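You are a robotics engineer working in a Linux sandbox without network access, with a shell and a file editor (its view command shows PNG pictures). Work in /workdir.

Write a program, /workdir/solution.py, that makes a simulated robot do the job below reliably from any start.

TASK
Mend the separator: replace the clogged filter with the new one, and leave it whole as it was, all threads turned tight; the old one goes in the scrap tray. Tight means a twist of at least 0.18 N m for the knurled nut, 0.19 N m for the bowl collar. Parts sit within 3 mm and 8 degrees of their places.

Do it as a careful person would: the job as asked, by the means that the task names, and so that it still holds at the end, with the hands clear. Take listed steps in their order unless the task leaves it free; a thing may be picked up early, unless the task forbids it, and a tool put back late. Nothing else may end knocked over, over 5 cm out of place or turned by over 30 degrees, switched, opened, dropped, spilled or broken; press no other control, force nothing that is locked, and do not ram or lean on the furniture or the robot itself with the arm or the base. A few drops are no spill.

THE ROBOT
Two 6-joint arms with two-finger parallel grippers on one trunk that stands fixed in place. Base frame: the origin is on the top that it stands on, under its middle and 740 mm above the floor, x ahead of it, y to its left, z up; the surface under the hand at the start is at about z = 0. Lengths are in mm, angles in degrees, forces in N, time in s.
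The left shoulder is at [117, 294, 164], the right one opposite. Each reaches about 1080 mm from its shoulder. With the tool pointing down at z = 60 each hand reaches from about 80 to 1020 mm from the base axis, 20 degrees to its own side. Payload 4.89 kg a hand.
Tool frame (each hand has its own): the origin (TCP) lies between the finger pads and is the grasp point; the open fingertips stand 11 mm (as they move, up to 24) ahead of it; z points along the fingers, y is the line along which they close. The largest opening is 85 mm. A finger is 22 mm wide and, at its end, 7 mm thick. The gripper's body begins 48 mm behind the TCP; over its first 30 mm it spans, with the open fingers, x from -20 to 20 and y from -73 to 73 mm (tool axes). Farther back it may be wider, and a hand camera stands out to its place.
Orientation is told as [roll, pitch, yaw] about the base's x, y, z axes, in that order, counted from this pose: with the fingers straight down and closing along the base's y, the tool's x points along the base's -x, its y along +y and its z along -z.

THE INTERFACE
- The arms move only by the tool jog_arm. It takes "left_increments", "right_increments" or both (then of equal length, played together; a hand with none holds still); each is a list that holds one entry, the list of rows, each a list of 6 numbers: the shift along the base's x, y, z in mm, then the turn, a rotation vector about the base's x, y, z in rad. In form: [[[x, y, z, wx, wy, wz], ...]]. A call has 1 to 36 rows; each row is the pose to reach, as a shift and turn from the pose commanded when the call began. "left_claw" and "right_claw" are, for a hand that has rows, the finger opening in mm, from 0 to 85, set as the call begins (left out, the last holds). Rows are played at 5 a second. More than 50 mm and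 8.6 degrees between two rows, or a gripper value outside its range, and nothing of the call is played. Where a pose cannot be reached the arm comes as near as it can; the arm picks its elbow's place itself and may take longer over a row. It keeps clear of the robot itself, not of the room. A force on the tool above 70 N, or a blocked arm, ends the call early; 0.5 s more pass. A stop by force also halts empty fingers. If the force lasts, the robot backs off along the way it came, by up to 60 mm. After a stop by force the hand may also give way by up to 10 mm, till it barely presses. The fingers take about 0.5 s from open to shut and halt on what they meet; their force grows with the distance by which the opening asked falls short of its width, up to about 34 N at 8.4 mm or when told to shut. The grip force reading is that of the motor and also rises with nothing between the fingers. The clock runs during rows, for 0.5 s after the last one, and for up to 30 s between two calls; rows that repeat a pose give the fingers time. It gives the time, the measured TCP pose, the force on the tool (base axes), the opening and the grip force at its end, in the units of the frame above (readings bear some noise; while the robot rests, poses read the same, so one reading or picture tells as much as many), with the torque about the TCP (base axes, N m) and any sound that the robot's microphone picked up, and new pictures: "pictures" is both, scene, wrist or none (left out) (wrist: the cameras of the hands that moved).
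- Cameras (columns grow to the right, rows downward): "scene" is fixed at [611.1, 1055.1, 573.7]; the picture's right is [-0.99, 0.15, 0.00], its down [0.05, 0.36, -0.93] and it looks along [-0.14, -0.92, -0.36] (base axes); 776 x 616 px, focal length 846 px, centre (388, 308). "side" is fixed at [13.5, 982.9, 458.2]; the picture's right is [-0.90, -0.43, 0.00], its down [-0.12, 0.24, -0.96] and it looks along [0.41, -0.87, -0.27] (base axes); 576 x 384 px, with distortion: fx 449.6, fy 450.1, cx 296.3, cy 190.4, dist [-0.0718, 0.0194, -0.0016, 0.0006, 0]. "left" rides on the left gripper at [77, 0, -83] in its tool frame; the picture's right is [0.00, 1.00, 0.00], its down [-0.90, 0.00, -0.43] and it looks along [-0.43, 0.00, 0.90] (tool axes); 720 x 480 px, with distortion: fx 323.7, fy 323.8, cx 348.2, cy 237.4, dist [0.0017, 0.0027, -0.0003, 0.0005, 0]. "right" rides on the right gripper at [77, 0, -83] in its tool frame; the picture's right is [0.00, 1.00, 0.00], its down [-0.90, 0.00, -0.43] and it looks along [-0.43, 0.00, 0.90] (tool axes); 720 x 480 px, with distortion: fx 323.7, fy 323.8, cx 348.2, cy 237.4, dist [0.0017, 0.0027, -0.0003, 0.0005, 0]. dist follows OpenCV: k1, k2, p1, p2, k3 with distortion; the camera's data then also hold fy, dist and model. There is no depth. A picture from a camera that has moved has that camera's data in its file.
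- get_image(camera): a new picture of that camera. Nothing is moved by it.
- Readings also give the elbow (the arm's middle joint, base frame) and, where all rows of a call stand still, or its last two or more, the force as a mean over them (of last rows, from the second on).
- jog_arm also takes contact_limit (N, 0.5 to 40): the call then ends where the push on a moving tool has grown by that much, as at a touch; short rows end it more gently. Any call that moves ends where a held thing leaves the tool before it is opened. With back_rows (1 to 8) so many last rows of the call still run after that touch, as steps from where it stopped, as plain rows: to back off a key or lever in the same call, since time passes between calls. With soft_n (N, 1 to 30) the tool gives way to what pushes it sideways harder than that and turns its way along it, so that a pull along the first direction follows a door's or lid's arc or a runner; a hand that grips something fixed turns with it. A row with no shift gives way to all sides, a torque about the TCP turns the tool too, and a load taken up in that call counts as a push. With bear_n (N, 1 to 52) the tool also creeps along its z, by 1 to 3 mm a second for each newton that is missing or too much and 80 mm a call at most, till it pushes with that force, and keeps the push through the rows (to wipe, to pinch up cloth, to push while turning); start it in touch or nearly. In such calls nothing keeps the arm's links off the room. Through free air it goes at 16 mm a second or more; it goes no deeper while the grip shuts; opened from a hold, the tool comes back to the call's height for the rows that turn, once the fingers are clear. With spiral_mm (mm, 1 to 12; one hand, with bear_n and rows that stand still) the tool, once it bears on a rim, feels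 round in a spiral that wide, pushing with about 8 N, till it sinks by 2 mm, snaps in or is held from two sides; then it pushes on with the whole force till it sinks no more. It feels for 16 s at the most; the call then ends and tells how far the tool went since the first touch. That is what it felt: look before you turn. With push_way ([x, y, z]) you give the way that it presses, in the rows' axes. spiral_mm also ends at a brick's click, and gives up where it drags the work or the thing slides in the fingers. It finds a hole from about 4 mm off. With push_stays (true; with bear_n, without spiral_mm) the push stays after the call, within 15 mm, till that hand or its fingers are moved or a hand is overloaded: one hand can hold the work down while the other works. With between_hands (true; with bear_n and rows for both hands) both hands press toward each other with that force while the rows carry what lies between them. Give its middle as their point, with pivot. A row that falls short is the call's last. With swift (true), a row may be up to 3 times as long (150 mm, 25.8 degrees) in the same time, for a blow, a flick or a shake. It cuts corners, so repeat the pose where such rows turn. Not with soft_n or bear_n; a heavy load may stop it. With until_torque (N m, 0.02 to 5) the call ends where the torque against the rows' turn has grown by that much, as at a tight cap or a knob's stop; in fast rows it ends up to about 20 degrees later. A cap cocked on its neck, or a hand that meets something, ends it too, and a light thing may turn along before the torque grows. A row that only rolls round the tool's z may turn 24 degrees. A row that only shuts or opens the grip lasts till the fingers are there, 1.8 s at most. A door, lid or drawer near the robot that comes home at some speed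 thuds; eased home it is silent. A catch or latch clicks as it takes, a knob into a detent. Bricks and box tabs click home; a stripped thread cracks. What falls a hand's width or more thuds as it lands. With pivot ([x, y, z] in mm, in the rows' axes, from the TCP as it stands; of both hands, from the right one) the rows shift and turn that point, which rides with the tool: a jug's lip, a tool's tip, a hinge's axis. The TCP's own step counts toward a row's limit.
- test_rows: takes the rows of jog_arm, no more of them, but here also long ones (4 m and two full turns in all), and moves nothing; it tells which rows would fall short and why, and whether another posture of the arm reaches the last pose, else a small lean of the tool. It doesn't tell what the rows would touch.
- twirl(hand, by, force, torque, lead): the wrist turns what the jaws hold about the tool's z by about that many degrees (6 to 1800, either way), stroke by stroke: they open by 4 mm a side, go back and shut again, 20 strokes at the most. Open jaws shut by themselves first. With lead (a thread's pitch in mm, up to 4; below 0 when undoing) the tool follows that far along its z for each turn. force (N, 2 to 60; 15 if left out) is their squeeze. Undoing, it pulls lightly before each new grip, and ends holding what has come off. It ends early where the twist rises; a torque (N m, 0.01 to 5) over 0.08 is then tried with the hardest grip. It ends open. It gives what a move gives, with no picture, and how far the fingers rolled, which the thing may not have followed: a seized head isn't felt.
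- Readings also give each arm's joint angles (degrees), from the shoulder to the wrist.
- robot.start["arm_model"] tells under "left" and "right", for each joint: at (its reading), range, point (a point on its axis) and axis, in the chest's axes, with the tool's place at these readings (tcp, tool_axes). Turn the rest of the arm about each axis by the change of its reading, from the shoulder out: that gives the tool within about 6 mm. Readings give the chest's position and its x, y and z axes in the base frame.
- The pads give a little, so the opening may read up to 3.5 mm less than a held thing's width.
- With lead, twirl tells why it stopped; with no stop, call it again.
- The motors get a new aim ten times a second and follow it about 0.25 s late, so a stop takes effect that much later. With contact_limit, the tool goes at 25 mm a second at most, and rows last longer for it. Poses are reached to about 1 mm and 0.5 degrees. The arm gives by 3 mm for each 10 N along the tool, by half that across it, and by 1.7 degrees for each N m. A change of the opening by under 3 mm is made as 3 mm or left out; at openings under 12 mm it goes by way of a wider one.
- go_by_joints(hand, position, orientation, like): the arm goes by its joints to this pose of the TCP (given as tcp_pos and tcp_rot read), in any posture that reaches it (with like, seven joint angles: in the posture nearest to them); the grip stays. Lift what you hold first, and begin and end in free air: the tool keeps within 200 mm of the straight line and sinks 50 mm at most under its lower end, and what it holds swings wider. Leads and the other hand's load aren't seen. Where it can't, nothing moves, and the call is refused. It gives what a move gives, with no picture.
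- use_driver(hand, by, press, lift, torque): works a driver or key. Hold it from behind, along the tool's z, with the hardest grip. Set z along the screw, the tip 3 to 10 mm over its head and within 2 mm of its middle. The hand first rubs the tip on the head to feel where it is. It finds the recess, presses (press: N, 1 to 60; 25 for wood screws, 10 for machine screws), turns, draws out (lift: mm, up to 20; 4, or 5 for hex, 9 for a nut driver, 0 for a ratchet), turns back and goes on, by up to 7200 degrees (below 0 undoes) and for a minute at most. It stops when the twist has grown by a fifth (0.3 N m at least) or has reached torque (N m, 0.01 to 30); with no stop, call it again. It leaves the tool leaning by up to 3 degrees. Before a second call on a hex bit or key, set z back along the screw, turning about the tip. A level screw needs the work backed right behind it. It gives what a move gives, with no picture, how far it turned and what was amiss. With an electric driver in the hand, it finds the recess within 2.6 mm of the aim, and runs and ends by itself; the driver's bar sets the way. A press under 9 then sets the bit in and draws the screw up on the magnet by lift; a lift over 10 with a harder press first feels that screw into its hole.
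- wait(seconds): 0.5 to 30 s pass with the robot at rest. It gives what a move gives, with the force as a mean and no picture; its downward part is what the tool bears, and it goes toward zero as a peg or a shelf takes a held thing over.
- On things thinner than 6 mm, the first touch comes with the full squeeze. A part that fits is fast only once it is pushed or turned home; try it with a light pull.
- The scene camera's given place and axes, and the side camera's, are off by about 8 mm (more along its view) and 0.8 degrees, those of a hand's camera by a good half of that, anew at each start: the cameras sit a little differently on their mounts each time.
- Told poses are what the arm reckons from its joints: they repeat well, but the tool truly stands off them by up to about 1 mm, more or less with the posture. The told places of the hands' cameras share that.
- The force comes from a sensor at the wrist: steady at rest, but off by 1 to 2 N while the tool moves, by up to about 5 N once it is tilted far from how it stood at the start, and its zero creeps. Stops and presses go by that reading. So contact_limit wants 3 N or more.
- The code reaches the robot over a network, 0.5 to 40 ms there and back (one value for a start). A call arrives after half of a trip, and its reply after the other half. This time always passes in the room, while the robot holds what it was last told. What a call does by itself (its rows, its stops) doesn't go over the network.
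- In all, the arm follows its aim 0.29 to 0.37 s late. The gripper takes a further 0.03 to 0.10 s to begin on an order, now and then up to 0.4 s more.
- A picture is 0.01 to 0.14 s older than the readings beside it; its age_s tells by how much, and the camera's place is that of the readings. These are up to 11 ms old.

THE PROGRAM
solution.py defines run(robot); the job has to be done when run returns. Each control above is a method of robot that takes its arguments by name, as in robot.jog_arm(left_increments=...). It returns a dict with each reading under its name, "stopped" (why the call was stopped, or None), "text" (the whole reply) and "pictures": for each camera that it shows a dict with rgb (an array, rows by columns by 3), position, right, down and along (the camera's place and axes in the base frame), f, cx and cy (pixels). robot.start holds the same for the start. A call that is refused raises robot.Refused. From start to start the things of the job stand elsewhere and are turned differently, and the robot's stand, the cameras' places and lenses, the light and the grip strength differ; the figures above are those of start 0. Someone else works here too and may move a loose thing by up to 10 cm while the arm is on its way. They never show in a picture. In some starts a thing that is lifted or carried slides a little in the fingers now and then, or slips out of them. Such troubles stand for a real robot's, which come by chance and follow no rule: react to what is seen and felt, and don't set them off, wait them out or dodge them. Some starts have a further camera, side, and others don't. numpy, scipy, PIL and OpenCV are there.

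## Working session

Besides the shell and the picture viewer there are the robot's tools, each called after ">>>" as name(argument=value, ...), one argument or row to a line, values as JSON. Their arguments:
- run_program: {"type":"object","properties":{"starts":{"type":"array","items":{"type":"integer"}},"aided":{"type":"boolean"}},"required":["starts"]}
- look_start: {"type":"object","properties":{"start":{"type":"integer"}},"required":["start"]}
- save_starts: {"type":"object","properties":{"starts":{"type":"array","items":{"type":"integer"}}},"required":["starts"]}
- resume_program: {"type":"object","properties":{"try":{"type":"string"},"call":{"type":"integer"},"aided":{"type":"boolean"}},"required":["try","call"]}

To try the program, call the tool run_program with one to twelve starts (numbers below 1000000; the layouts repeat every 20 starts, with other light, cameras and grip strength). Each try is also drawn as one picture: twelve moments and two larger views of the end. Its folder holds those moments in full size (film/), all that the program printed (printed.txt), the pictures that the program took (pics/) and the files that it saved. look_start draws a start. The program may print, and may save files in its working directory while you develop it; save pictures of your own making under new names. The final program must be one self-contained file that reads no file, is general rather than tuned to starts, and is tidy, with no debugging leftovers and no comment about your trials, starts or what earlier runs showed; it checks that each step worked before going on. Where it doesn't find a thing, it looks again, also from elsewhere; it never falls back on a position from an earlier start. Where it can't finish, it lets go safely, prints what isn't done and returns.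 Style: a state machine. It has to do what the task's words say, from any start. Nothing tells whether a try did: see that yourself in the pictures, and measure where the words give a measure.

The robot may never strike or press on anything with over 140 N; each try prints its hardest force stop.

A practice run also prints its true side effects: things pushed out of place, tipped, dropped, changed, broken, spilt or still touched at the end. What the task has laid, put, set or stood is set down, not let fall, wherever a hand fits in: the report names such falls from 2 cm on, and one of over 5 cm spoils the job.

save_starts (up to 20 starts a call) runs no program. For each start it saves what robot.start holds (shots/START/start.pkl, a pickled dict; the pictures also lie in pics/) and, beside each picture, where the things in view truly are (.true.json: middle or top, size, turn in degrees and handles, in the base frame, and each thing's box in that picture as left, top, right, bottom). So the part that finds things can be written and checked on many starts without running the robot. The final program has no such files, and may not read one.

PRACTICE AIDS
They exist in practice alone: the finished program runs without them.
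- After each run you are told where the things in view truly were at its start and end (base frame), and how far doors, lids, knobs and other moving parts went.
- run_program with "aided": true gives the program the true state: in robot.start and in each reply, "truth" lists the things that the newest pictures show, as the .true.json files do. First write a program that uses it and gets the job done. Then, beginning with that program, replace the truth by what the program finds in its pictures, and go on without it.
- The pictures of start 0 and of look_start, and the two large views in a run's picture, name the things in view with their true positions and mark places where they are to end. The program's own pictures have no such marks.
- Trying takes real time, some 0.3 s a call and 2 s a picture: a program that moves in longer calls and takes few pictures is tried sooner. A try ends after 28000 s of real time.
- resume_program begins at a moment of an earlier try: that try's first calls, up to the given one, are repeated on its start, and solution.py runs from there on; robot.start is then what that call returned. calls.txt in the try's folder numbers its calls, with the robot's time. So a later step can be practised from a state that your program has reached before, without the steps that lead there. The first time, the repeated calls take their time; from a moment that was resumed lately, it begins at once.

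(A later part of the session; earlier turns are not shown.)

>>> run_program(
  starts=[0,3,7,10,11,14],
  aided=true,
)

```text
start 0: the program ran to its end; ended at 41 s after 19 calls; force stops 0; side effects: none; picture: runs/014_start0/film.png
truly, at the start (base frame, mm): vane ring middle [290.0, 145.0, 72.0], turned -90.0 degrees; new filter middle [166.0, 42.0, 22.0], turned 57.0 degrees; baffle disc middle [290.0, 145.0, 108.0], turned -86.0 degrees; separator bowl middle [290.0, 145.0, 108.0], turned -90.0 degrees; knurled nut middle [290.0, 145.0, 119.0], turned -90.0 degrees; bowl collar middle [290.0, 145.0, 62.0], turned -90.0 degrees; clogged filter middle [290.0, 145.0, 90.0], turned -90.0 degrees; trap scrap top [251.0, -43.0, 12.0], turned 168.0 degrees; separator leaflet middle [551.0, 160.0, 133.0], turned -89.0 degrees; separator head middle [290.0, 145.0, 68.0], turned -90.0 degrees; scrap tray middle [251.0, -43.0, 19.0], turned 168.0 degrees; work board middle [290.0, 145.0, 4.0], turned -90.0 degrees
truly, at the end (base frame, mm): vane ring middle [290.0, 145.0, 72.0], turned -90.0 degrees; new filter middle [166.0, 42.0, 22.0], turned 57.0 degrees; baffle disc middle [290.0, 145.0, 108.0], turned -86.0 degrees; separator bowl middle [290.0, 145.0, 108.0], turned -90.0 degrees; knurled nut middle [290.0, 145.0, 119.0], turned -90.0 degrees; bowl collar middle [290.0, 145.0, 62.0], turned -90.0 degrees; clogged filter middle [290.0, 145.0, 90.0], turned -90.0 degrees; trap scrap top [251.0, -43.0, 12.0], turned 168.0 degrees; scrap tray middle [251.0, -43.0, 19.0], turned 168.0 degrees; separator head middle [290.0, 145.0, 68.0], turned -90.0 degrees; work board middle [290.0, 145.0, 4.0], turned -90.0 degrees; separator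 leaflet middle [551.0, 160.0, 133.0], turned -89.0 degrees

start 3: the program ran to its end; ended at 41 s after 19 calls; force stops 0; side effects: none; picture: runs/014_start3/film.png
truly, at the start (base frame, mm): vane ring middle [390.0, 145.0, 72.0], turned -90.0 degrees; new filter middle [236.0, -40.0, 18.0], turned 125.0 degrees; baffle disc middle [390.0, 145.0, 108.0], turned -85.0 degrees; separator bowl middle [390.0, 145.0, 108.0], turned -90.0 degrees; knurled nut middle [390.0, 145.0, 119.0], turned -90.0 degrees; bowl collar middle [390.0, 145.0, 62.0], turned -90.0 degrees; clogged filter middle [390.0, 145.0, 90.0], turned -90.0 degrees; trap scrap top [450.0, -75.0, 12.0], turned -90.0 degrees; separator leaflet middle [653.0, 172.0, 133.0], turned -90.0 degrees; scrap tray middle [450.0, -75.0, 19.0], turned -90.0 degrees; separator head middle [390.0, 145.0, 68.0], turned -90.0 degrees; work board middle [390.0, 145.0, 4.0], turned -90.0 degrees
truly, at the end (base frame, mm): vane ring middle [390.0, 145.0, 72.0], turned -90.0 degrees; new filter middle [236.0, -40.0, 18.0], turned 125.0 degrees; baffle disc middle [390.0, 145.0, 108.0], turned -85.0 degrees; separator bowl middle [390.0, 145.0, 108.0], turned -90.0 degrees; knurled nut middle [390.0, 145.0, 119.0], turned -90.0 degrees; bowl collar middle [390.0, 145.0, 62.0], turned -90.0 degrees; clogged filter middle [390.0, 145.0, 90.0], turned -90.0 degrees; trap scrap top [450.0, -75.0, 12.0], turned -90.0 degrees; scrap tray middle [450.0, -75.0, 19.0], turned -90.0 degrees; separator head middle [390.0, 145.0, 68.0], turned -90.0 degrees; work board middle [390.0, 145.0, 4.0], turned -90.0 degrees

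start 7: the program ran to its end; ended at 41 s after 17 calls; force stops 0; side effects: none; picture: runs/014_start7/film.png
truly, at the start (base frame, mm): vane ring middle [290.0, 45.0, 72.0], turned -90.0 degrees; new filter middle [192.0, 33.0, 22.0], turned 151.0 degrees; baffle disc middle [290.0, 45.0, 108.0], turned -86.0 degrees; separator bowl middle [290.0, 45.0, 108.0], turned -90.0 degrees; knurled nut middle [290.0, 45.0, 119.0], turned -90.0 degrees; bowl collar middle [290.0, 45.0, 62.0], turned -90.0 degrees; clogged filter middle [290.0, 45.0, 90.0], turned -90.0 degrees; trap scrap top [350.0, -175.0, 12.0], turned -90.0 degrees; separator leaflet middle [556.0, 58.0, 133.0], turned -91.0 degrees; scrap tray middle [350.0, -175.0, 19.0], turned -90.0 degrees; separator head middle [290.0, 45.0, 68.0], turned -90.0 degrees; work board middle [290.0, 45.0, 4.0], turned -90.0 degrees
truly, at the end (base frame, mm): vane ring middle [290.0, 45.0, 72.0], turned -90.0 degrees; new filter middle [192.0, 33.0, 22.0], turned 151.0 degrees; baffle disc middle [290.0, 45.0, 108.0], turned -86.0 degrees; separator bowl middle [290.0, 45.0, 108.0], turned -90.0 degrees; knurled nut middle [290.0, 45.0, 119.0], turned -90.0 degrees; bowl collar middle [290.0, 45.0, 62.0], turned -90.0 degrees; clogged filter middle [290.0, 45.0, 90.0], turned -90.0 degrees; trap scrap top [350.0, -175.0, 12.0], turned -90.0 degrees; separator head middle [290.0, 45.0, 68.0], turned -90.0 degrees; work board middle [290.0, 45.0, 4.0], turned -90.0 degrees; scrap tray middle [350.0, -175.0, 19.0], turned -90.0 degrees; separator leaflet middle [556.0, 58.0, 133.0], turned -91.0 degrees

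start 10: the program ran to its end; ended at 44 s after 19 calls; force stops 0; side effects: none; picture: runs/014_start10/film.png
truly, at the start (base frame, mm): vane ring middle [390.0, 95.0, 72.0], turned -90.0 degrees; new filter middle [235.0, -36.0, 17.0], turned -73.0 degrees; baffle disc middle [390.0, 95.0, 108.0], turned -85.0 degrees; separator bowl middle [390.0, 95.0, 108.0], turned -90.0 degrees; knurled nut middle [390.0, 95.0, 119.0], turned -90.0 degrees; bowl collar middle [390.0, 95.0, 62.0], turned -90.0 degrees; clogged filter middle [390.0, 95.0, 90.0], turned -90.0 degrees; trap scrap top [401.0, -56.0, 12.0], turned 169.0 degrees; separator leaflet middle [648.0, 58.0, 133.0], turned -91.0 degrees; separator head middle [390.0, 95.0, 68.0], turned -90.0 degrees; work board middle [390.0, 95.0, 4.0], turned -90.0 degrees; scrap tray middle [401.0, -56.0, 19.0], turned 169.0 degrees
truly, at the end (base frame, mm): vane ring middle [390.0, 95.0, 72.0], turned -90.0 degrees; new filter middle [235.0, -36.0, 17.0], turned -73.0 degrees; baffle disc middle [390.0, 95.0, 108.0], turned -85.0 degrees; separator bowl middle [390.0, 95.0, 108.0], turned -90.0 degrees; knurled nut middle [390.0, 95.0, 119.0], turned -90.0 degrees; bowl collar middle [390.0, 95.0, 62.0], turned -90.0 degrees; clogged filter middle [390.0, 95.0, 90.0], turned -90.0 degrees; trap scrap top [401.0, -56.0, 12.0], turned 169.0 degrees; scrap tray middle [401.0, -56.0, 19.0], turned 169.0 degrees; separator head middle [390.0, 95.0, 68.0], turned -90.0 degrees; work board middle [390.0, 95.0, 4.0], turned -90.0 degrees; separator leaflet middle [648.0, 58.0, 133.0], turned -91.0 degrees

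start 11: the program ran to its end; ended at 43 s after 19 calls; force stops 0; side effects: none; picture: runs/014_start11/film.png
truly, at the start (base frame, mm): vane ring middle [390.0, -5.0, 72.0], turned -90.0 degrees; new filter middle [262.0, -165.0, 22.0], turned 124.0 degrees; baffle disc middle [390.0, -5.0, 108.0], turned -86.0 degrees; separator bowl middle [390.0, -5.0, 108.0], turned -90.0 degrees; knurled nut middle [390.0, -5.0, 119.0], turned -90.0 degrees; bowl collar middle [390.0, -5.0, 62.0], turned -90.0 degrees; clogged filter middle [390.0, -5.0, 90.0], turned -90.0 degrees; trap scrap top [349.0, -173.0, 12.0], turned -8.0 degrees; separator leaflet middle [643.0, 4.0, 133.0], turned -90.0 degrees; separator head middle [390.0, -5.0, 68.0], turned -90.0 degrees; work board middle [390.0, -5.0, 4.0], turned -90.0 degrees; scrap tray middle [349.0, -173.0, 19.0], turned -8.0 degrees
truly, at the end (base frame, mm): vane ring middle [390.0, -5.0, 72.0], turned -90.0 degrees; new filter middle [262.0, -165.0, 22.0], turned 124.0 degrees; baffle disc middle [390.0, -5.0, 108.0], turned -86.0 degrees; separator bowl middle [390.0, -5.0, 108.0], turned -90.0 degrees; knurled nut middle [390.0, -5.0, 119.0], turned -90.0 degrees; bowl collar middle [390.0, -5.0, 62.0], turned -90.0 degrees; clogged filter middle [390.0, -5.0, 90.0], turned -90.0 degrees; trap scrap top [349.0, -173.0, 12.0], turned -8.0 degrees; scrap tray middle [349.0, -173.0, 19.0], turned -8.0 degrees; separator head middle [390.0, -5.0, 68.0], turned -90.0 degrees; work board middle [390.0, -5.0, 4.0], turned -90.0 degrees; separator leaflet middle [643.0, 4.0, 133.0], turned -90.0 degrees

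start 14: the program ran to its end; ended at 41 s after 17 calls; force stops 0; side effects: none; picture: runs/014_start14/film.png
truly, at the start (base frame, mm): vane ring middle [390.0, 45.0, 72.0], turned -90.0 degrees; new filter middle [304.0, 74.0, 22.0], turned -99.0 degrees; baffle disc middle [390.0, 45.0, 108.0], turned -86.0 degrees; separator bowl middle [390.0, 45.0, 108.0], turned -90.0 degrees; knurled nut middle [390.0, 45.0, 119.0], turned -90.0 degrees; bowl collar middle [390.0, 45.0, 62.0], turned -90.0 degrees; clogged filter middle [390.0, 45.0, 90.0], turned -90.0 degrees; trap scrap top [450.0, -175.0, 12.0], turned -90.0 degrees; separator leaflet middle [653.0, 19.0, 133.0], turned -91.0 degrees; separator head middle [390.0, 45.0, 68.0], turned -90.0 degrees; scrap tray middle [450.0, -175.0, 19.0], turned -90.0 degrees; work board middle [390.0, 45.0, 4.0], turned -90.0 degrees
truly, at the end (base frame, mm): vane ring middle [390.0, 45.0, 72.0], turned -90.0 degrees; new filter middle [304.0, 74.0, 22.0], turned -99.0 degrees; baffle disc middle [390.0, 45.0, 108.0], turned -86.0 degrees; separator bowl middle [390.0, 45.0, 108.0], turned -90.0 degrees; knurled nut middle [390.0, 45.0, 119.0], turned -90.0 degrees; bowl collar middle [390.0, 45.0, 62.0], turned -90.0 degrees; clogged filter middle [390.0, 45.0, 90.0], turned -90.0 degrees; trap scrap top [450.0, -175.0, 12.0], turned -90.0 degrees; separator head middle [390.0, 45.0, 68.0], turned -90.0 degrees; work board middle [390.0, 45.0, 4.0], turned -90.0 degrees; scrap tray middle [450.0, -175.0, 19.0], turned -90.0 degrees; separator leaflet middle [653.0, 19.0, 133.0], turned -91.0 degrees
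```

```bash
cd /workdir; mkdir -p data; for s in 0 3 7 10 11 14; do cp runs/014_start$s/shots.pkl data/cal$s.pkl; done; python3 - <<'EOF'
import pickle,numpy as np,cv2
from PIL import Image
rows=[]
for s in [0,3,7,10,11,14]:
    S=pickle.load(open(f'data/cal{s}.pkl','rb'))
    r=[cv2.resize(S[0]['pic']['rgb'][:330,60:660],(364,200),interpolation=cv2.INTER_AREA)]
    for k in (4,6,8): r.append(cv2.resize(S[k]['pic']['rgb'][200:370,265:435],(200,200)))
    r.append(cv2.resize(S[9]['pic']['rgb'][180:280,300:400],(200,200)))
    r.append(cv2.resize(S[-2]['pic']['rgb'][180:330,275:425],(200,200)))
    r.append(cv2.resize(S[-1]['pic']['rgb'][180:280,300:400],(200,200)))
    rows.append(np.hstack(r))
Image.fromarray(np.vstack(rows)).save('v.png')
EOF
```

```text
(no output)
```

View /workdir/v.png

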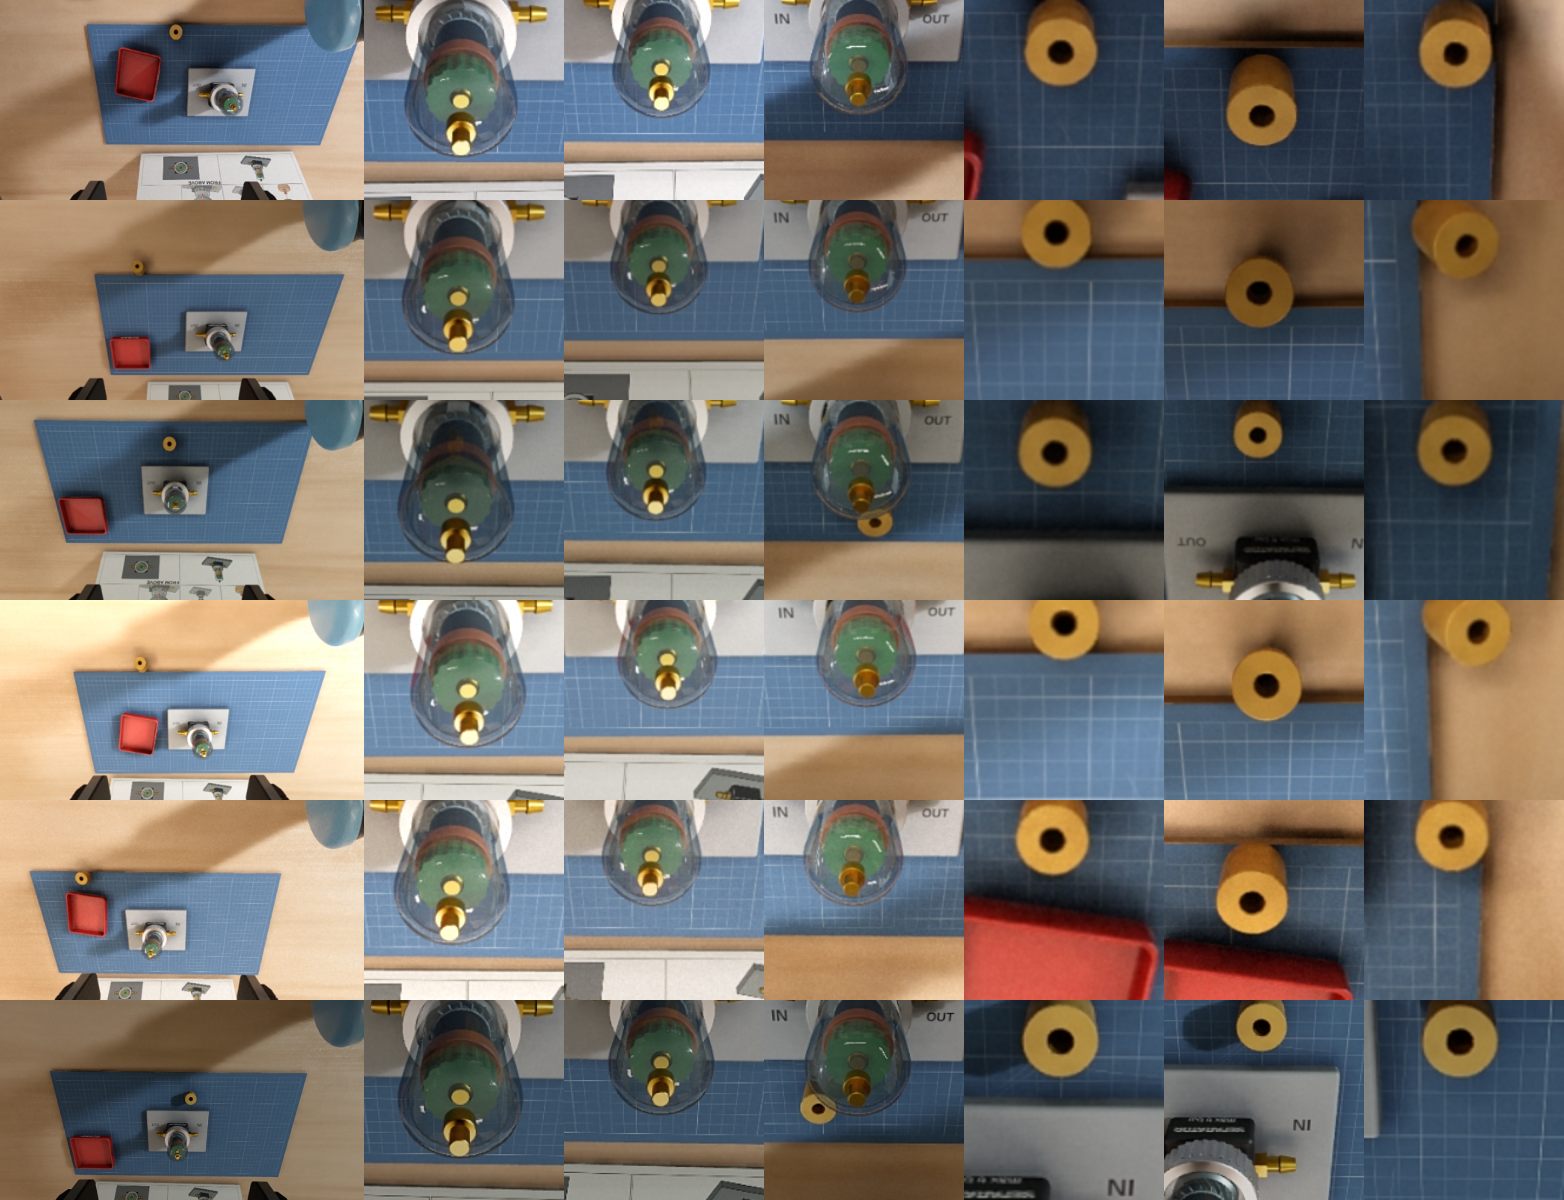

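```bash
cd /workdir; cat > dev/col.py <<'EOF'
import pickle,numpy as np,cv2,json,glob
def proj(pic,P):
    R=np.array([pic['right'],pic['down'],pic['along']]); q=(np.atleast_2d(P)-pic['position'])@R.T
    return np.c_[q[:,0]/q[:,2]*pic['f']+pic['cx'],q[:,1]/q[:,2]*pic['fy']+pic['cy']]
def hsv(px): 
    h=cv2.cvtColor((px.reshape(-1,1,3)/255).astype(np.float32),cv2.COLOR_RGB2HSV).reshape(-1,3); return h
def st(h): return ' '.join('%s[%s]'%(n,','.join(('%.0f' if n=='H' else '%.2f')%v for v in np.percentile(h[:,i],[2,50,98]))) for i,n in enumerate('HSV'))
for s in [0,3,7,10,11,14]:
    S=pickle.load(open(f'data/cal{s}.pkl','rb')); 
    im=cv2.GaussianBlur(S[0]['pic']['rgb'],(0,0),1); H=hsv(im).reshape(480,720,3)
    wood=H[:280,:60].reshape(-1,3); wood=np.r_[wood,H[:8,100:500].reshape(-1,3)]
    b=H[:280].reshape(-1,3); blue=b[(b[:,0]>180)&(b[:,0]<240)&(b[:,1]>.2)]
    red=b[((b[:,0]>330)|(b[:,0]<14))&(b[:,1]>.45)].copy(); red[:,0]=(red[:,0]+180)%360-180
    pic=S[-1]['pic']; im=cv2.GaussianBlur(pic['rgb'],(0,0),1); T={t['name']:t for t in S[-1]['truth']}
    u,v=proj(pic,np.array(T['new filter']['centre'])+[0,0,14])[0].astype(int)
    f=hsv(im[v-16:v+16,u-16:u+16]); f=f[(f[:,0]>33)&(f[:,0]<60)&(f[:,1]>.5)&(f[:,2]>.3)]
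    print(s,'wood',st(wood),'| fil',st(f),'\n   blue',st(blue),'| red',st(red))
for n,box in [('214',(318,262,380,295)),('230',(315,262,385,290)),('238',(335,185,360,215)),('246',(325,270,375,300))]:
    im=cv2.cvtColor(cv2.imread(f'runs/009_start0/pics/{n}_right.png'),cv2.COLOR_BGR2RGB); im=cv2.GaussianBlur(im,(0,0),1)
    print(n,st(hsv(im[box[1]:box[3],box[0]:box[2]])))
EOF
python3 dev/col.py
```

```text
0 wood H[24,28,30] S[0.25,0.36,0.51] V[0.18,0.62,0.78] | fil H[33,35,36] S[0.59,0.68,0.71] V[0.47,0.65,0.68] 
   blue H[201,213,218] S[0.28,0.44,0.48] V[0.21,0.55,0.68] | red H[-10,2,4] S[0.52,0.74,0.91] V[0.21,0.46,0.58]
3 wood H[25,29,31] S[0.34,0.40,0.59] V[0.17,0.69,0.74] | fil H[33,36,37] S[0.69,0.76,0.79] V[0.39,0.54,0.56] 
   blue H[197,211,215] S[0.24,0.40,0.44] V[0.29,0.47,0.53] | red H[-7,4,6] S[0.50,0.72,0.92] V[0.29,0.57,0.70]
7 wood H[31,32,34] S[0.34,0.37,0.49] V[0.51,0.72,0.76] | fil H[34,38,38] S[0.58,0.71,0.78] V[0.33,0.54,0.57] 
   blue H[195,209,211] S[0.27,0.42,0.46] V[0.20,0.47,0.55] | red H[-5,5,6] S[0.50,0.68,0.95] V[0.19,0.55,0.65]
10 wood H[30,34,58] S[0.19,0.33,0.44] V[0.91,1.00,1.00] | fil H[33,37,38] S[0.56,0.70,0.81] V[0.40,0.72,0.76] 
   blue H[195,210,214] S[0.22,0.34,0.38] V[0.47,0.73,0.83] | red H[-5,6,7] S[0.50,0.64,0.92] V[0.36,0.83,0.99]
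11 wood H[29,31,32] S[0.29,0.38,0.47] V[0.69,0.91,0.95] | fil H[34,37,38] S[0.56,0.68,0.76] V[0.49,0.80,0.84] 
   blue H[195,211,214] S[0.22,0.33,0.37] V[0.35,0.64,0.71] | red H[-4,6,8] S[0.52,0.66,0.93] V[0.27,0.73,0.88]
14 wood H[29,31,33] S[0.34,0.42,0.52] V[0.36,0.51,0.54] | fil H[36,41,42] S[0.52,0.59,0.65] V[0.35,0.61,0.64] 
   blue H[195,209,213] S[0.25,0.44,0.48] V[0.19,0.36,0.42] | red H[-8,4,6] S[0.51,0.74,0.95] V[0.20,0.44,0.55]
214 H[19,111,217] S[0.22,0.51,0.85] V[0.09,0.53,0.90]
230 H[11,26,309] S[0.13,0.58,0.91] V[0.24,0.65,0.92]
238 H[6,27,28] S[0.54,0.66,0.95] V[0.08,0.97,0.98]
246 H[0,18,330] S[0.06,0.29,0.50] V[0.05,0.11,0.51]
```

```bash
mkdir -p /workdir/src; cd /workdir; cat > src/a_geometry.py <<'EOF'
"""Replace the clogged filter of an airbrush water separator.

The right hand does the work and sees with its own camera; the left one is parked.
The job is a state machine (see Job.STATES): undo the collar, lift off the bowl with the
collar, take off the nut, the baffle disc and the old filter, and build it up again in
the leaflet's order with the new filter.  Lengths are in mm, angles in degrees.
"""
from dataclasses import dataclass

import cv2
import numpy as np
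from scipy.spatial.transform import Rotation

UP = np.array([0.0, 0.0, 1.0])
TOOL_DOWN = np.diag([-1.0, 1.0, -1.0])

# Heights above the table.
BOARD_Z = 8.0
TRAY_FLOOR_Z = 12.0
PLATE_Z = 18.0
TRAY_RIM_Z = 30.0
STEM_TOP = 127.0


@dataclass(frozen=True)
class Part:
    """A round part.  Its foot is the middle of its underside."""
    name: str
    colour: str
    tiers: tuple            # cylinders (radius, from, to), measured up from the foot
    seat: float = 0.0       # height of the foot in the whole separator
    hole: float = 0.0       # radius of the bore
    grip: float = 0.0       # height of the TCP over the foot when it is held
    width: float = 0.0      # width between the pads when it is held

    @property
    def height(self):
        return max(t[2] for t in self.tiers)

    @property
    def radius(self):
        return max(t[0] for t in self.tiers)


OLD = Part("clogged filter", "black", ((13.0, 0.0, 28.0),), 76.0, 4.9, 31.0, 26.0)
NEW = Part("new filter", "bronze", ((13.0, 0.0, 28.0),), 76.0, 4.9, 31.0, 26.0)
BAFFLE = Part("baffle disc", "orange", ((15.5, 0.0, 9.0),), 104.0, 4.9, 24.5, 31.0)
NUT = Part("knurled nut", "green", ((13.1, 0.0, 12.0),), 113.0, 4.5, 25.0, 26.7)
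BOWL = Part("bowl", "brass", ((5.0, 77.0, 84.0), (3.0, 84.0, 91.0)), 62.0, 0.0, 52.0, 42.0)
STEM = Part("stem", "brass", ((4.0, 116.0, STEM_TOP),))


def unit(v):
    v = np.asarray(v, float)
    return v / np.maximum(np.linalg.norm(v, axis=-1, keepdims=True), 1e-9)


def turn(rotvec):
    return Rotation.from_rotvec(rotvec).as_matrix()


def attitude(yaw=0.0, tilt=0.0):
    """Tool axes with the fingers leaning by `tilt` from straight down toward `yaw`."""
    return Rotation.from_euler("yz", [-tilt, yaw], degrees=True).as_matrix() @ TOOL_DOWN


def at(xy, z):
    return np.array([xy[0], xy[1], z], float)


def apart(a, b):
    return float(np.hypot(a[0] - b[0], a[1] - b[1]))


def across(axis):
    """Two unit vectors square to `axis` and to each other."""
    first = unit(np.cross(axis, np.eye(3)[np.argmin(np.abs(axis))]))
    return first, np.cross(axis, first)


@dataclass
class Pose:
    foot: np.ndarray
    axis: np.ndarray
    support: float = 0.0    # share of the outline that edges in the pictures bear out

    @property
    def tilt(self):
        return float(np.degrees(np.arccos(np.clip(self.axis[2], -1, 1))))

    def point(self, height):
        return self.foot + height * self.axis


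EOF
cat > src/b_vision.py <<'EOF'
# ---------------------------------------------------------------------------- vision

BOARD_TINT = np.array([0.60, 0.785, 1.0])
# Hue from, hue to, least saturation.
COLOURS = {
    "blue": (185.0, 240.0, 0.16),
    "red": (-25.0, 13.0, 0.45),
    "orange": (11.0, 32.0, 0.54),
    "bronze": (31.0, 52.0, 0.52),
    "brass": (28.0, 65.0, 0.28),
    "green": (70.0, 170.0, 0.18),
}


def ramp(x, width):
    return np.clip(0.5 + x / width, 0.0, 1.0)


class View:
    """A picture of the hand camera, with the camera's mount and colour cast corrected."""

    def __init__(self, picture, mount=None, gains=(1.0, 1.0, 1.0)):
        self.picture = picture
        left, _, right = np.linalg.svd(np.array([picture[k] for k in ("right", "down", "along")]).T)
        self.told_axes = left @ right
        self.matrix = np.array([[picture["f"], 0, picture["cx"]],
                                [0, picture.get("fy", picture["f"]), picture["cy"]], [0, 0, 1]], float)
        self.dist = np.array(picture.get("dist", np.zeros(5)), float)
        self.remount(np.zeros(6) if mount is None else mount)
        rgb = picture["rgb"].astype(np.float32) * (np.float32(gains) / 255)
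        self.rgb = np.clip(cv2.GaussianBlur(rgb, (0, 0), 0.7), 0, 1)
        self.hsv = cv2.cvtColor(self.rgb, cv2.COLOR_RGB2HSV)
        self.lab = cv2.cvtColor(self.rgb, cv2.COLOR_RGB2Lab) * np.float32([0.7, 1.0, 1.0])
        self.maps = {}

    def remount(self, mount):
        self.eye = np.asarray(self.picture["position"], float) + self.told_axes @ mount[:3]
        self.axes = self.told_axes @ turn(mount[3:])

    def project(self, points):
        q = (np.asarray(points, float) - self.eye) @ self.axes
        depth = np.maximum(q[..., 2], 1.0)
        x, y = np.clip(q[..., 0] / depth, -3, 3), np.clip(q[..., 1] / depth, -3, 3)
        k1, k2, p1, p2, k3 = self.dist
        r2 = x * x + y * y
        radial = 1 + r2 * (k1 + r2 * (k2 + r2 * k3))
        u = x * radial + 2 * p1 * x * y + p2 * (r2 + 2 * x * x)
        v = y * radial + 2 * p2 * x * y + p1 * (r2 + 2 * y * y)
        return np.stack([u, v], -1) * np.diag(self.matrix)[:2] + self.matrix[:2, 2]

    def rays(self, pixels):
        flat = cv2.undistortPoints(np.reshape(pixels, (-1, 1, 2)).astype(float), self.matrix, self.dist)
        return np.c_[flat[:, 0], np.ones(len(flat))] @ self.axes.T

    def on_level(self, pixels, z):
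        rays = self.rays(pixels)
        return self.eye + rays * ((z - self.eye[2]) / np.minimum(rays[:, 2:], -1e-3))

    def sees(self, pixels, margin=3):
        rows, cols = self.rgb.shape[:2]
        u, v = pixels[..., 0], pixels[..., 1]
        return (u > margin) & (u < cols - 1 - margin) & (v > margin) & (v < rows - 1 - margin)

    @staticmethod
    def sample(image, pixels):
        return cv2.remap(image, pixels.astype(np.float32), None, cv2.INTER_LINEAR)

    def colour(self, name):
        """How well each pixel has the named colour, 0 to 1."""
        if name not in self.maps:
            hue, sat, val = cv2.split(self.hsv)
            if name == "black":
                score = ramp(0.22 - val, 0.06) * (1 - self.colour("blue")) * (1 - self.colour("red"))
            else:
                low, high, least = COLOURS[name]
                off = np.abs((hue - (low + high) / 2 + 180) % 360 - 180)
                score = ramp((high - low) / 2 - off, 4.0) * ramp(sat - least, 0.08) * ramp(val - 0.07, 0.04)
            self.maps[name] = score.astype(np.float32)
        return self.maps[name]


def white_balance(view):
    """Channel gains that give the work board its known tint."""
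    board = view.rgb[view.colour("blue") > 0.9]
    if len(board) < 3000:
        return np.ones(3)
    lit = board[board[:, 2] >= np.median(board[:, 2])]
    gains = BOARD_TINT / np.median(lit / lit[:, 2:], axis=0)
    green = np.clip(gains[1] / np.sqrt(gains[0] * gains[2]), 0.92, 1.08)
    warm = np.clip(np.sqrt(gains[0] / gains[2]), 0.94, 1.06) ** 0.5
    return np.array([warm, green, 1 / warm])


def outline(part, pose, eye):
    """Points and tangents on the edges of a part that can be seen from `eye`."""
    axis, sight = pose.axis, eye - pose.foot
    level = sight @ axis
    reach = np.linalg.norm(sight - level * axis)
    near = unit(sight - level * axis) if reach > 1e-6 else across(axis)[0]
    side = np.cross(axis, near)
    points, tangents = [], []

    def arc(radius, height, half):
        count = max(3, int(half / np.pi * (14 + 2.2 * radius)))
        angle = ((np.arange(count) + 0.5) / count * 2 - 1)[:, None] * half
        points.append(pose.point(height) + radius * (np.cos(angle) * near + np.sin(angle) * side))
        tangents.append(np.cos(angle) * side - np.sin(angle) * near)

    for radius, low, high in part.tiers:
        half = np.arccos(min(1.0, radius / max(reach, 1e-6)))
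        for height, facing in ((high, level > high), (low, level < low)):
            if facing:
                arc(radius, height, np.pi)
                if part.hole and abs(level - height) > 0.4 * reach:
                    arc(part.hole, height, np.pi)
            elif half > 0.3 and part is not STEM:
                arc(radius, height, half)
        if half > 0.3:
            heights = np.linspace(low, high, int((high - low) / 2.5) + 3)[1:-1, None]
            for sign in (1, -1):
                points.append(pose.point(heights) + radius * (np.cos(half) * near + sign * np.sin(half) * side))
                tangents.append(np.tile(axis, (len(heights), 1)))
    points, tangents = np.vstack(points), np.vstack(tangents)
    if len(part.tiers) > 1:
        way = points[:, None] + unit(eye - points)[:, None] * np.arange(0.5, 30, 0.7)[:, None] - pose.foot
        height = way @ axis
        radial = np.linalg.norm(way - height[..., None] * axis, axis=-1)
        hidden = np.any([(radial < r - 0.1) & (height > a) & (height < b) for r, a, b in part.tiers], (0, 2))
        points, tangents = points[~hidden], tangents[~hidden]
    return points, tangents


def find_edges(view, points, tangents, reach):
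    """For each model point the strongest colour edge across it, within `reach` pixels."""
    pixels = view.project(points)
    along = unit(view.project(points + 0.2 * tangents) - pixels)
    normals = np.c_[-along[:, 1], along[:, 0]]
    steps = np.arange(-reach - 1.0, reach + 1.01, 0.5)
    line = pixels[:, None] + steps[None, :, None] * normals[:, None]
    profile = sum(view.sample(view.lab, line + k * along[:, None]) for k in (-0.8, 0.0, 0.8)) / 3
    slope = np.linalg.norm(profile[:, 2:] - profile[:, :-2], axis=-1)
    steps = steps[1:-1]
    peak = (slope[:, 1:-1] >= slope[:, :-2]) & (slope[:, 1:-1] >= slope[:, 2:])
    merit = peak * slope[:, 1:-1] * np.exp(-0.5 * (steps[1:-1] / (0.8 * reach)) ** 2)
    best, rows = merit.argmax(1) + 1, np.arange(len(points))
    before, top, after = (slope[rows, best + k] for k in (-1, 0, 1))
    shift = steps[best] + 0.25 * (before - after) / np.minimum(before - 2 * top + after, -1e-6)
    weight = np.clip((top - 1.0) / 4.0, 0, 1) * (merit.max(1) > 0) * view.sees(pixels, reach + 2)
    return pixels + np.clip(shift, -reach, reach)[:, None] * normals, normals, weight


def adjust(state, sigmas, place, part, views, reaches):
    """Robust least squares of `state` on edges.  `place(state)` gives the part's pose and may
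    remount the views; `sigmas` are the spreads of the prior about the first state."""
    first, state = np.array(state, float), np.array(state, float)
    sigmas = np.array(sigmas, float)
    for reach in reaches:
        pose = place(state)
        frame = np.array([*across(pose.axis), pose.axis])
        matches = []
        for view in views:
            points, tangents = outline(part, pose, view.eye)
            matches.append((points - pose.foot, *find_edges(view, points, tangents, reach)))

        def misses(s):
            moved = place(s)
            spin = turn(np.cross(frame[2], moved.axis))
            return np.concatenate([((v.project(moved.foot + m[0] @ spin.T) - m[1]) * m[2]).sum(1)
                                   for v, m in zip(views, matches)])

        strength = np.concatenate([m[3] for m in matches])
        miss = misses(state)
        nudges = np.diag(np.minimum(sigmas, 1.0) * 1e-2)
        slopes = np.array([(misses(state + n) - miss) / n.sum() for n in nudges]).T
        step = np.zeros(len(state))
        for scale in (0.6 * reach, 0.35 * reach, 0.25 * reach, 0.25 * reach):
            weight = strength / (1 + ((miss + slopes @ step) / scale) ** 2)
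            step = np.linalg.solve(slopes.T @ (slopes * weight[:, None]) + np.diag(sigmas ** -2),
                                   -slopes.T @ (miss * weight) - (state - first) * sigmas ** -2)
        state = state + step
    borne = np.minimum(2 * strength, 1) * (np.abs(misses(state)) < 1.2)
    shares = [float(b.mean()) for b in np.split(borne, np.cumsum([len(m[0]) for m in matches])[:-1])]
    return state, shares


def fit(views, part, pose, shifts, tilts=(), reaches=(7, 5, 3, 2, 2)):
    """Refine a pose.  `shifts` and `tilts` list what may change, as (direction, spread)."""
    middle = part.height - (part.height - part.tiers[0][1]) / 2
    ways = np.array([way for way, _ in (*shifts, *tilts)], float)
    n = len(shifts)

    def place(state):
        axis = turn(np.radians(state[n:] @ ways[n:])) @ pose.axis
        return Pose(pose.point(middle) + state[:n] @ ways[:n] - middle * axis, axis)

    sigmas = [spread for _, spread in (*shifts, *tilts)]
    state, shares = adjust(np.zeros(len(ways)), sigmas, place, part, views, reaches)
    result = place(state)
    result.support = min(shares)
    return result


LEVEL = (((1, 0, 0), 5.0), ((0, 1, 0), 5.0))
ANY_WAY = (*LEVEL, ((0, 0, 1), 5.0))


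def silhouette(view, part, pose):
    """Pixels inside the picture of a part, and pixels just round it."""
    first, second = across(pose.axis)
    angle = np.linspace(0, 2 * np.pi, 24, endpoint=False)[:, None]
    ring = np.cos(angle) * first + np.sin(angle) * second
    hulls = [view.project(np.vstack([pose.point(low) + r * ring, pose.point(high) + r * ring]))
             for r, low, high in part.tiers]
    corner = np.floor(np.vstack(hulls).min(0)) - 8
    size = np.minimum(np.ceil(np.vstack(hulls).max(0) - corner).astype(int) + 8, 600)
    body = np.zeros(size[::-1], np.uint8)
    for hull in hulls:
        cv2.fillConvexPoly(body, cv2.convexHull(np.int32(np.round((hull - corner) * 8))), 1, shift=3)
    rim = cv2.dilate(body, cv2.getStructuringElement(cv2.MORPH_ELLIPSE, (9, 9))) - body
    return (np.argwhere(body)[:, ::-1] + corner).astype(int), (np.argwhere(rim)[:, ::-1] + corner).astype(int)


def match(view, members, reach):
    """The shift in pixels, up to `reach`, at which (part, pose) pairs fit their colours best."""
    total = 0
    for part, pose in members:
        inside, rim = silhouette(view, part, pose)
        low, high = rim.min(0), rim.max(0) + 1
        kernel = np.zeros((high - low)[::-1], np.float32)
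        kernel[tuple((inside - low).T[::-1])] = 1 / len(inside)
        kernel[tuple((rim - low).T[::-1])] = -0.7 / len(rim)
        cols, rows = np.meshgrid(*(np.arange(a - reach, b + reach) for a, b in zip(low, high)))
        window = view.sample(view.colour(part.colour), np.dstack([cols, rows]))
        total = total + cv2.matchTemplate(window, kernel, cv2.TM_CCORR) / len(members)
    _, score, _, where = cv2.minMaxLoc(total)
    return np.array(where, float) - reach, score


def slide(view, pose, height, shift):
    """The pose moved level so that its point at `height` moves by `shift` in the picture."""
    point = pose.point(height)
    return Pose(pose.foot + view.on_level(view.project(point) + shift, point[2])[0] - point, pose.axis)


def sight_drain(view, xy, reach):
    """Where the bowl's drain stands on the whole separator, as a ray's foot near `xy`."""
    bowl = Pose(at(xy, BOWL.seat), UP)
    shift, _ = match(view, [(BOWL, bowl), (NUT, Pose(at(xy, NUT.seat), UP))], reach)
    bowl = slide(view, bowl, 84.0, shift)
    shift, score = match(view, [(BOWL, bowl)], 6)
    bowl = fit([view], BOWL, slide(view, bowl, 84.0, shift), LEVEL, reaches=(3, 2, 2))
    return bowl if score > 0.35 and bowl.support > 0.45 else None


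MOUNT_SPREAD = np.array([4.0, 4.0, 4.0, 0.008, 0.008, 0.008])


def calibrate(views, sightings):
    """The camera's true seat on the hand and the separator's axis, from views of the drain."""
    pixels = [v.project(s.point(84.0)) for v, s in zip(views, sightings)]
    sigmas = np.r_[50.0, 50.0, MOUNT_SPREAD]

    def place(state):
        for view in views:
            view.remount(state[2:])
        return Pose(at(state, BOWL.seat), UP)

    def misses(state):
        point = place(state).point(84.0)
        return np.concatenate([v.project(point) - p for v, p in zip(views, pixels)])

    first = np.r_[np.mean([s.foot[:2] for s in sightings], axis=0), np.zeros(6)]
    state = first.copy()
    for scale in (10.0, 3.0, 1.5, 1.0, 1.0):
        miss = misses(state)
        slopes = np.array([(misses(state + n) - miss) / n.sum() for n in np.diag(sigmas * 1e-3)]).T
        weight = 1 / (1 + (miss / scale) ** 2) / 0.3 ** 2
        state = state + np.linalg.solve(slopes.T @ (slopes * weight[:, None]) + np.diag(sigmas ** -2),
                                        -slopes.T @ (miss * weight) - (state - first) * sigmas ** -2)
    return state[2:], state[:2], np.linalg.norm(misses(state).reshape(-1, 2), axis=1)


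EOF
cat > dev/vis.py <<'EOF'
import sys,pickle,glob,types,json
import numpy as np,cv2
def load(*parts):
    m=types.ModuleType('sol'); sys.modules['sol']=m
    src=''.join(open(f).read() for f in sorted(glob.glob('/workdir/src/*.py')))
    exec(compile(src,'sol','exec'),m.__dict__); return m
def png(f):
    d=json.load(open(f[:-4]+'.json')); d['rgb']=cv2.imread(f)[:,:,::-1].copy(); return d
def draw(S,view,items,half=50,size=240,centre=None):
    part,pose=items[0]
    c=view.project(pose.point((part.height+part.tiers[0][1])/2)) if centre is None else np.array(centre,float)
    k=size/(2*half)
    M=np.float32([[k,0,size/2-k*c[0]],[0,k,size/2-k*c[1]]])
    im=cv2.warpAffine(view.picture['rgb'],M,(size,size),flags=cv2.INTER_CUBIC)
    for part,pose in items:
        for p in view.project(S.outline(part,pose,view.eye)[0]):
            q=(p-c)*k+size/2; cv2.circle(im,(int(q[0]*8),int(q[1]*8)),8,(255,0,255),-1,cv2.LINE_AA,3)
    return im
def sheet(ims,cols,out='/workdir/v.png'):
    ims=list(ims)
    while len(ims)%cols: ims.append(ims[0]*0)
    cv2.imwrite(out,np.vstack([np.hstack(ims[i:i+cols]) for i in range(0,len(ims),cols)])[:,:,::-1])
EOF
cat > dev/t_cal.py <<'EOF'
from vis import *
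S=load(); np.set_printoptions(precision=2,suppress=True,linewidth=170)
ims=[]
for s in [0,3,7,10,11,14]:
    D=pickle.load(open(f'/workdir/data/cal{s}.pkl','rb'))
    g=S.white_balance(S.View(D[0]['pic']))
    T={t['name']:t for d in D for t in d['truth']}; c=np.array(T['bowl collar']['centre'][:2])
    V=[S.View(d['pic'],None,g) for d in D if d['tag']=='d']
    Z=[S.sight_drain(v,c+[3,-4],30) for v in V]
    if s in(0,3,7): ims+=[draw(S,v,[(S.BOWL,z)],26,200) for v,z in zip(V,Z) if z]
    print(s,g,[z and round(z.support,2) for z in Z])
    ok=[i for i,z in enumerate(Z) if z]
    m,xy,res=S.calibrate([V[i] for i in ok],[Z[i] for i in ok])
    print('   ',m[:3],np.degrees(m[3:]),xy-c,res)
sheet(ims,8)
EOF
cd dev; python3 t_cal.py
```

```text
0 [1.02 1.   0.98] [0.87, 0.78, 0.64, 0.78, 0.69, 0.5, 0.79, 0.71]
    [-0.34 -1.36 -4.72] [-0.11  0.33 -0.45] [1.04 0.57] [0.15 0.28 0.24 0.69 0.33 5.1  0.55 0.22]
3 [1.   0.98 1.  ] [0.81, 0.68, 0.77, 0.57, 0.76, 0.82, 0.74, 0.65]
    [ 1.49  0.1  -4.73] [-0.02 -0.04  0.05] [0.99 0.09] [0.23 0.28 0.26 0.16 0.55 0.8  0.18 0.34]
7 [1.01 0.96 0.99] [0.89, 0.76, 0.9, 0.81, 0.91, 0.97, 0.67, 0.63]
    [ 0.11 -3.73 -0.05] [-0.51  0.45 -0.17] [ 0.59 -0.56] [0.15 0.07 0.07 0.17 0.6  0.63 0.87 0.81]
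10 [0.98 0.99 1.02] [0.85, 0.72, 0.75, 0.72, 0.71, 0.49, 0.79, 0.6]
    [-1.95  2.09 -1.79] [-0.28 -0.04  0.23] [0.17 0.04] [0.08 0.11 0.14 0.25 0.41 4.75 0.38 0.57]
11 [0.98 1.   1.02] [0.85, 0.74, 0.75, 0.77, 0.78, 0.49, 0.79, 0.7]
    [ 3.65  4.3  -0.99] [ 0.26 -0.08 -0.4 ] [ 0.32 -0.14] [0.42 0.53 0.6  0.53 0.41 3.97 0.11 0.38]
14 [1.02 0.96 0.98] [0.9, 0.96, 0.91, 0.93, 0.94, 0.94, 0.94, 0.79]
    [1.14 1.5  8.01] [ 0.12 -0.11 -0.6 ] [-0.16  0.  ] [0.08 0.19 0.16 0.25 0.51 0.13 0.33 0.1 ]
```

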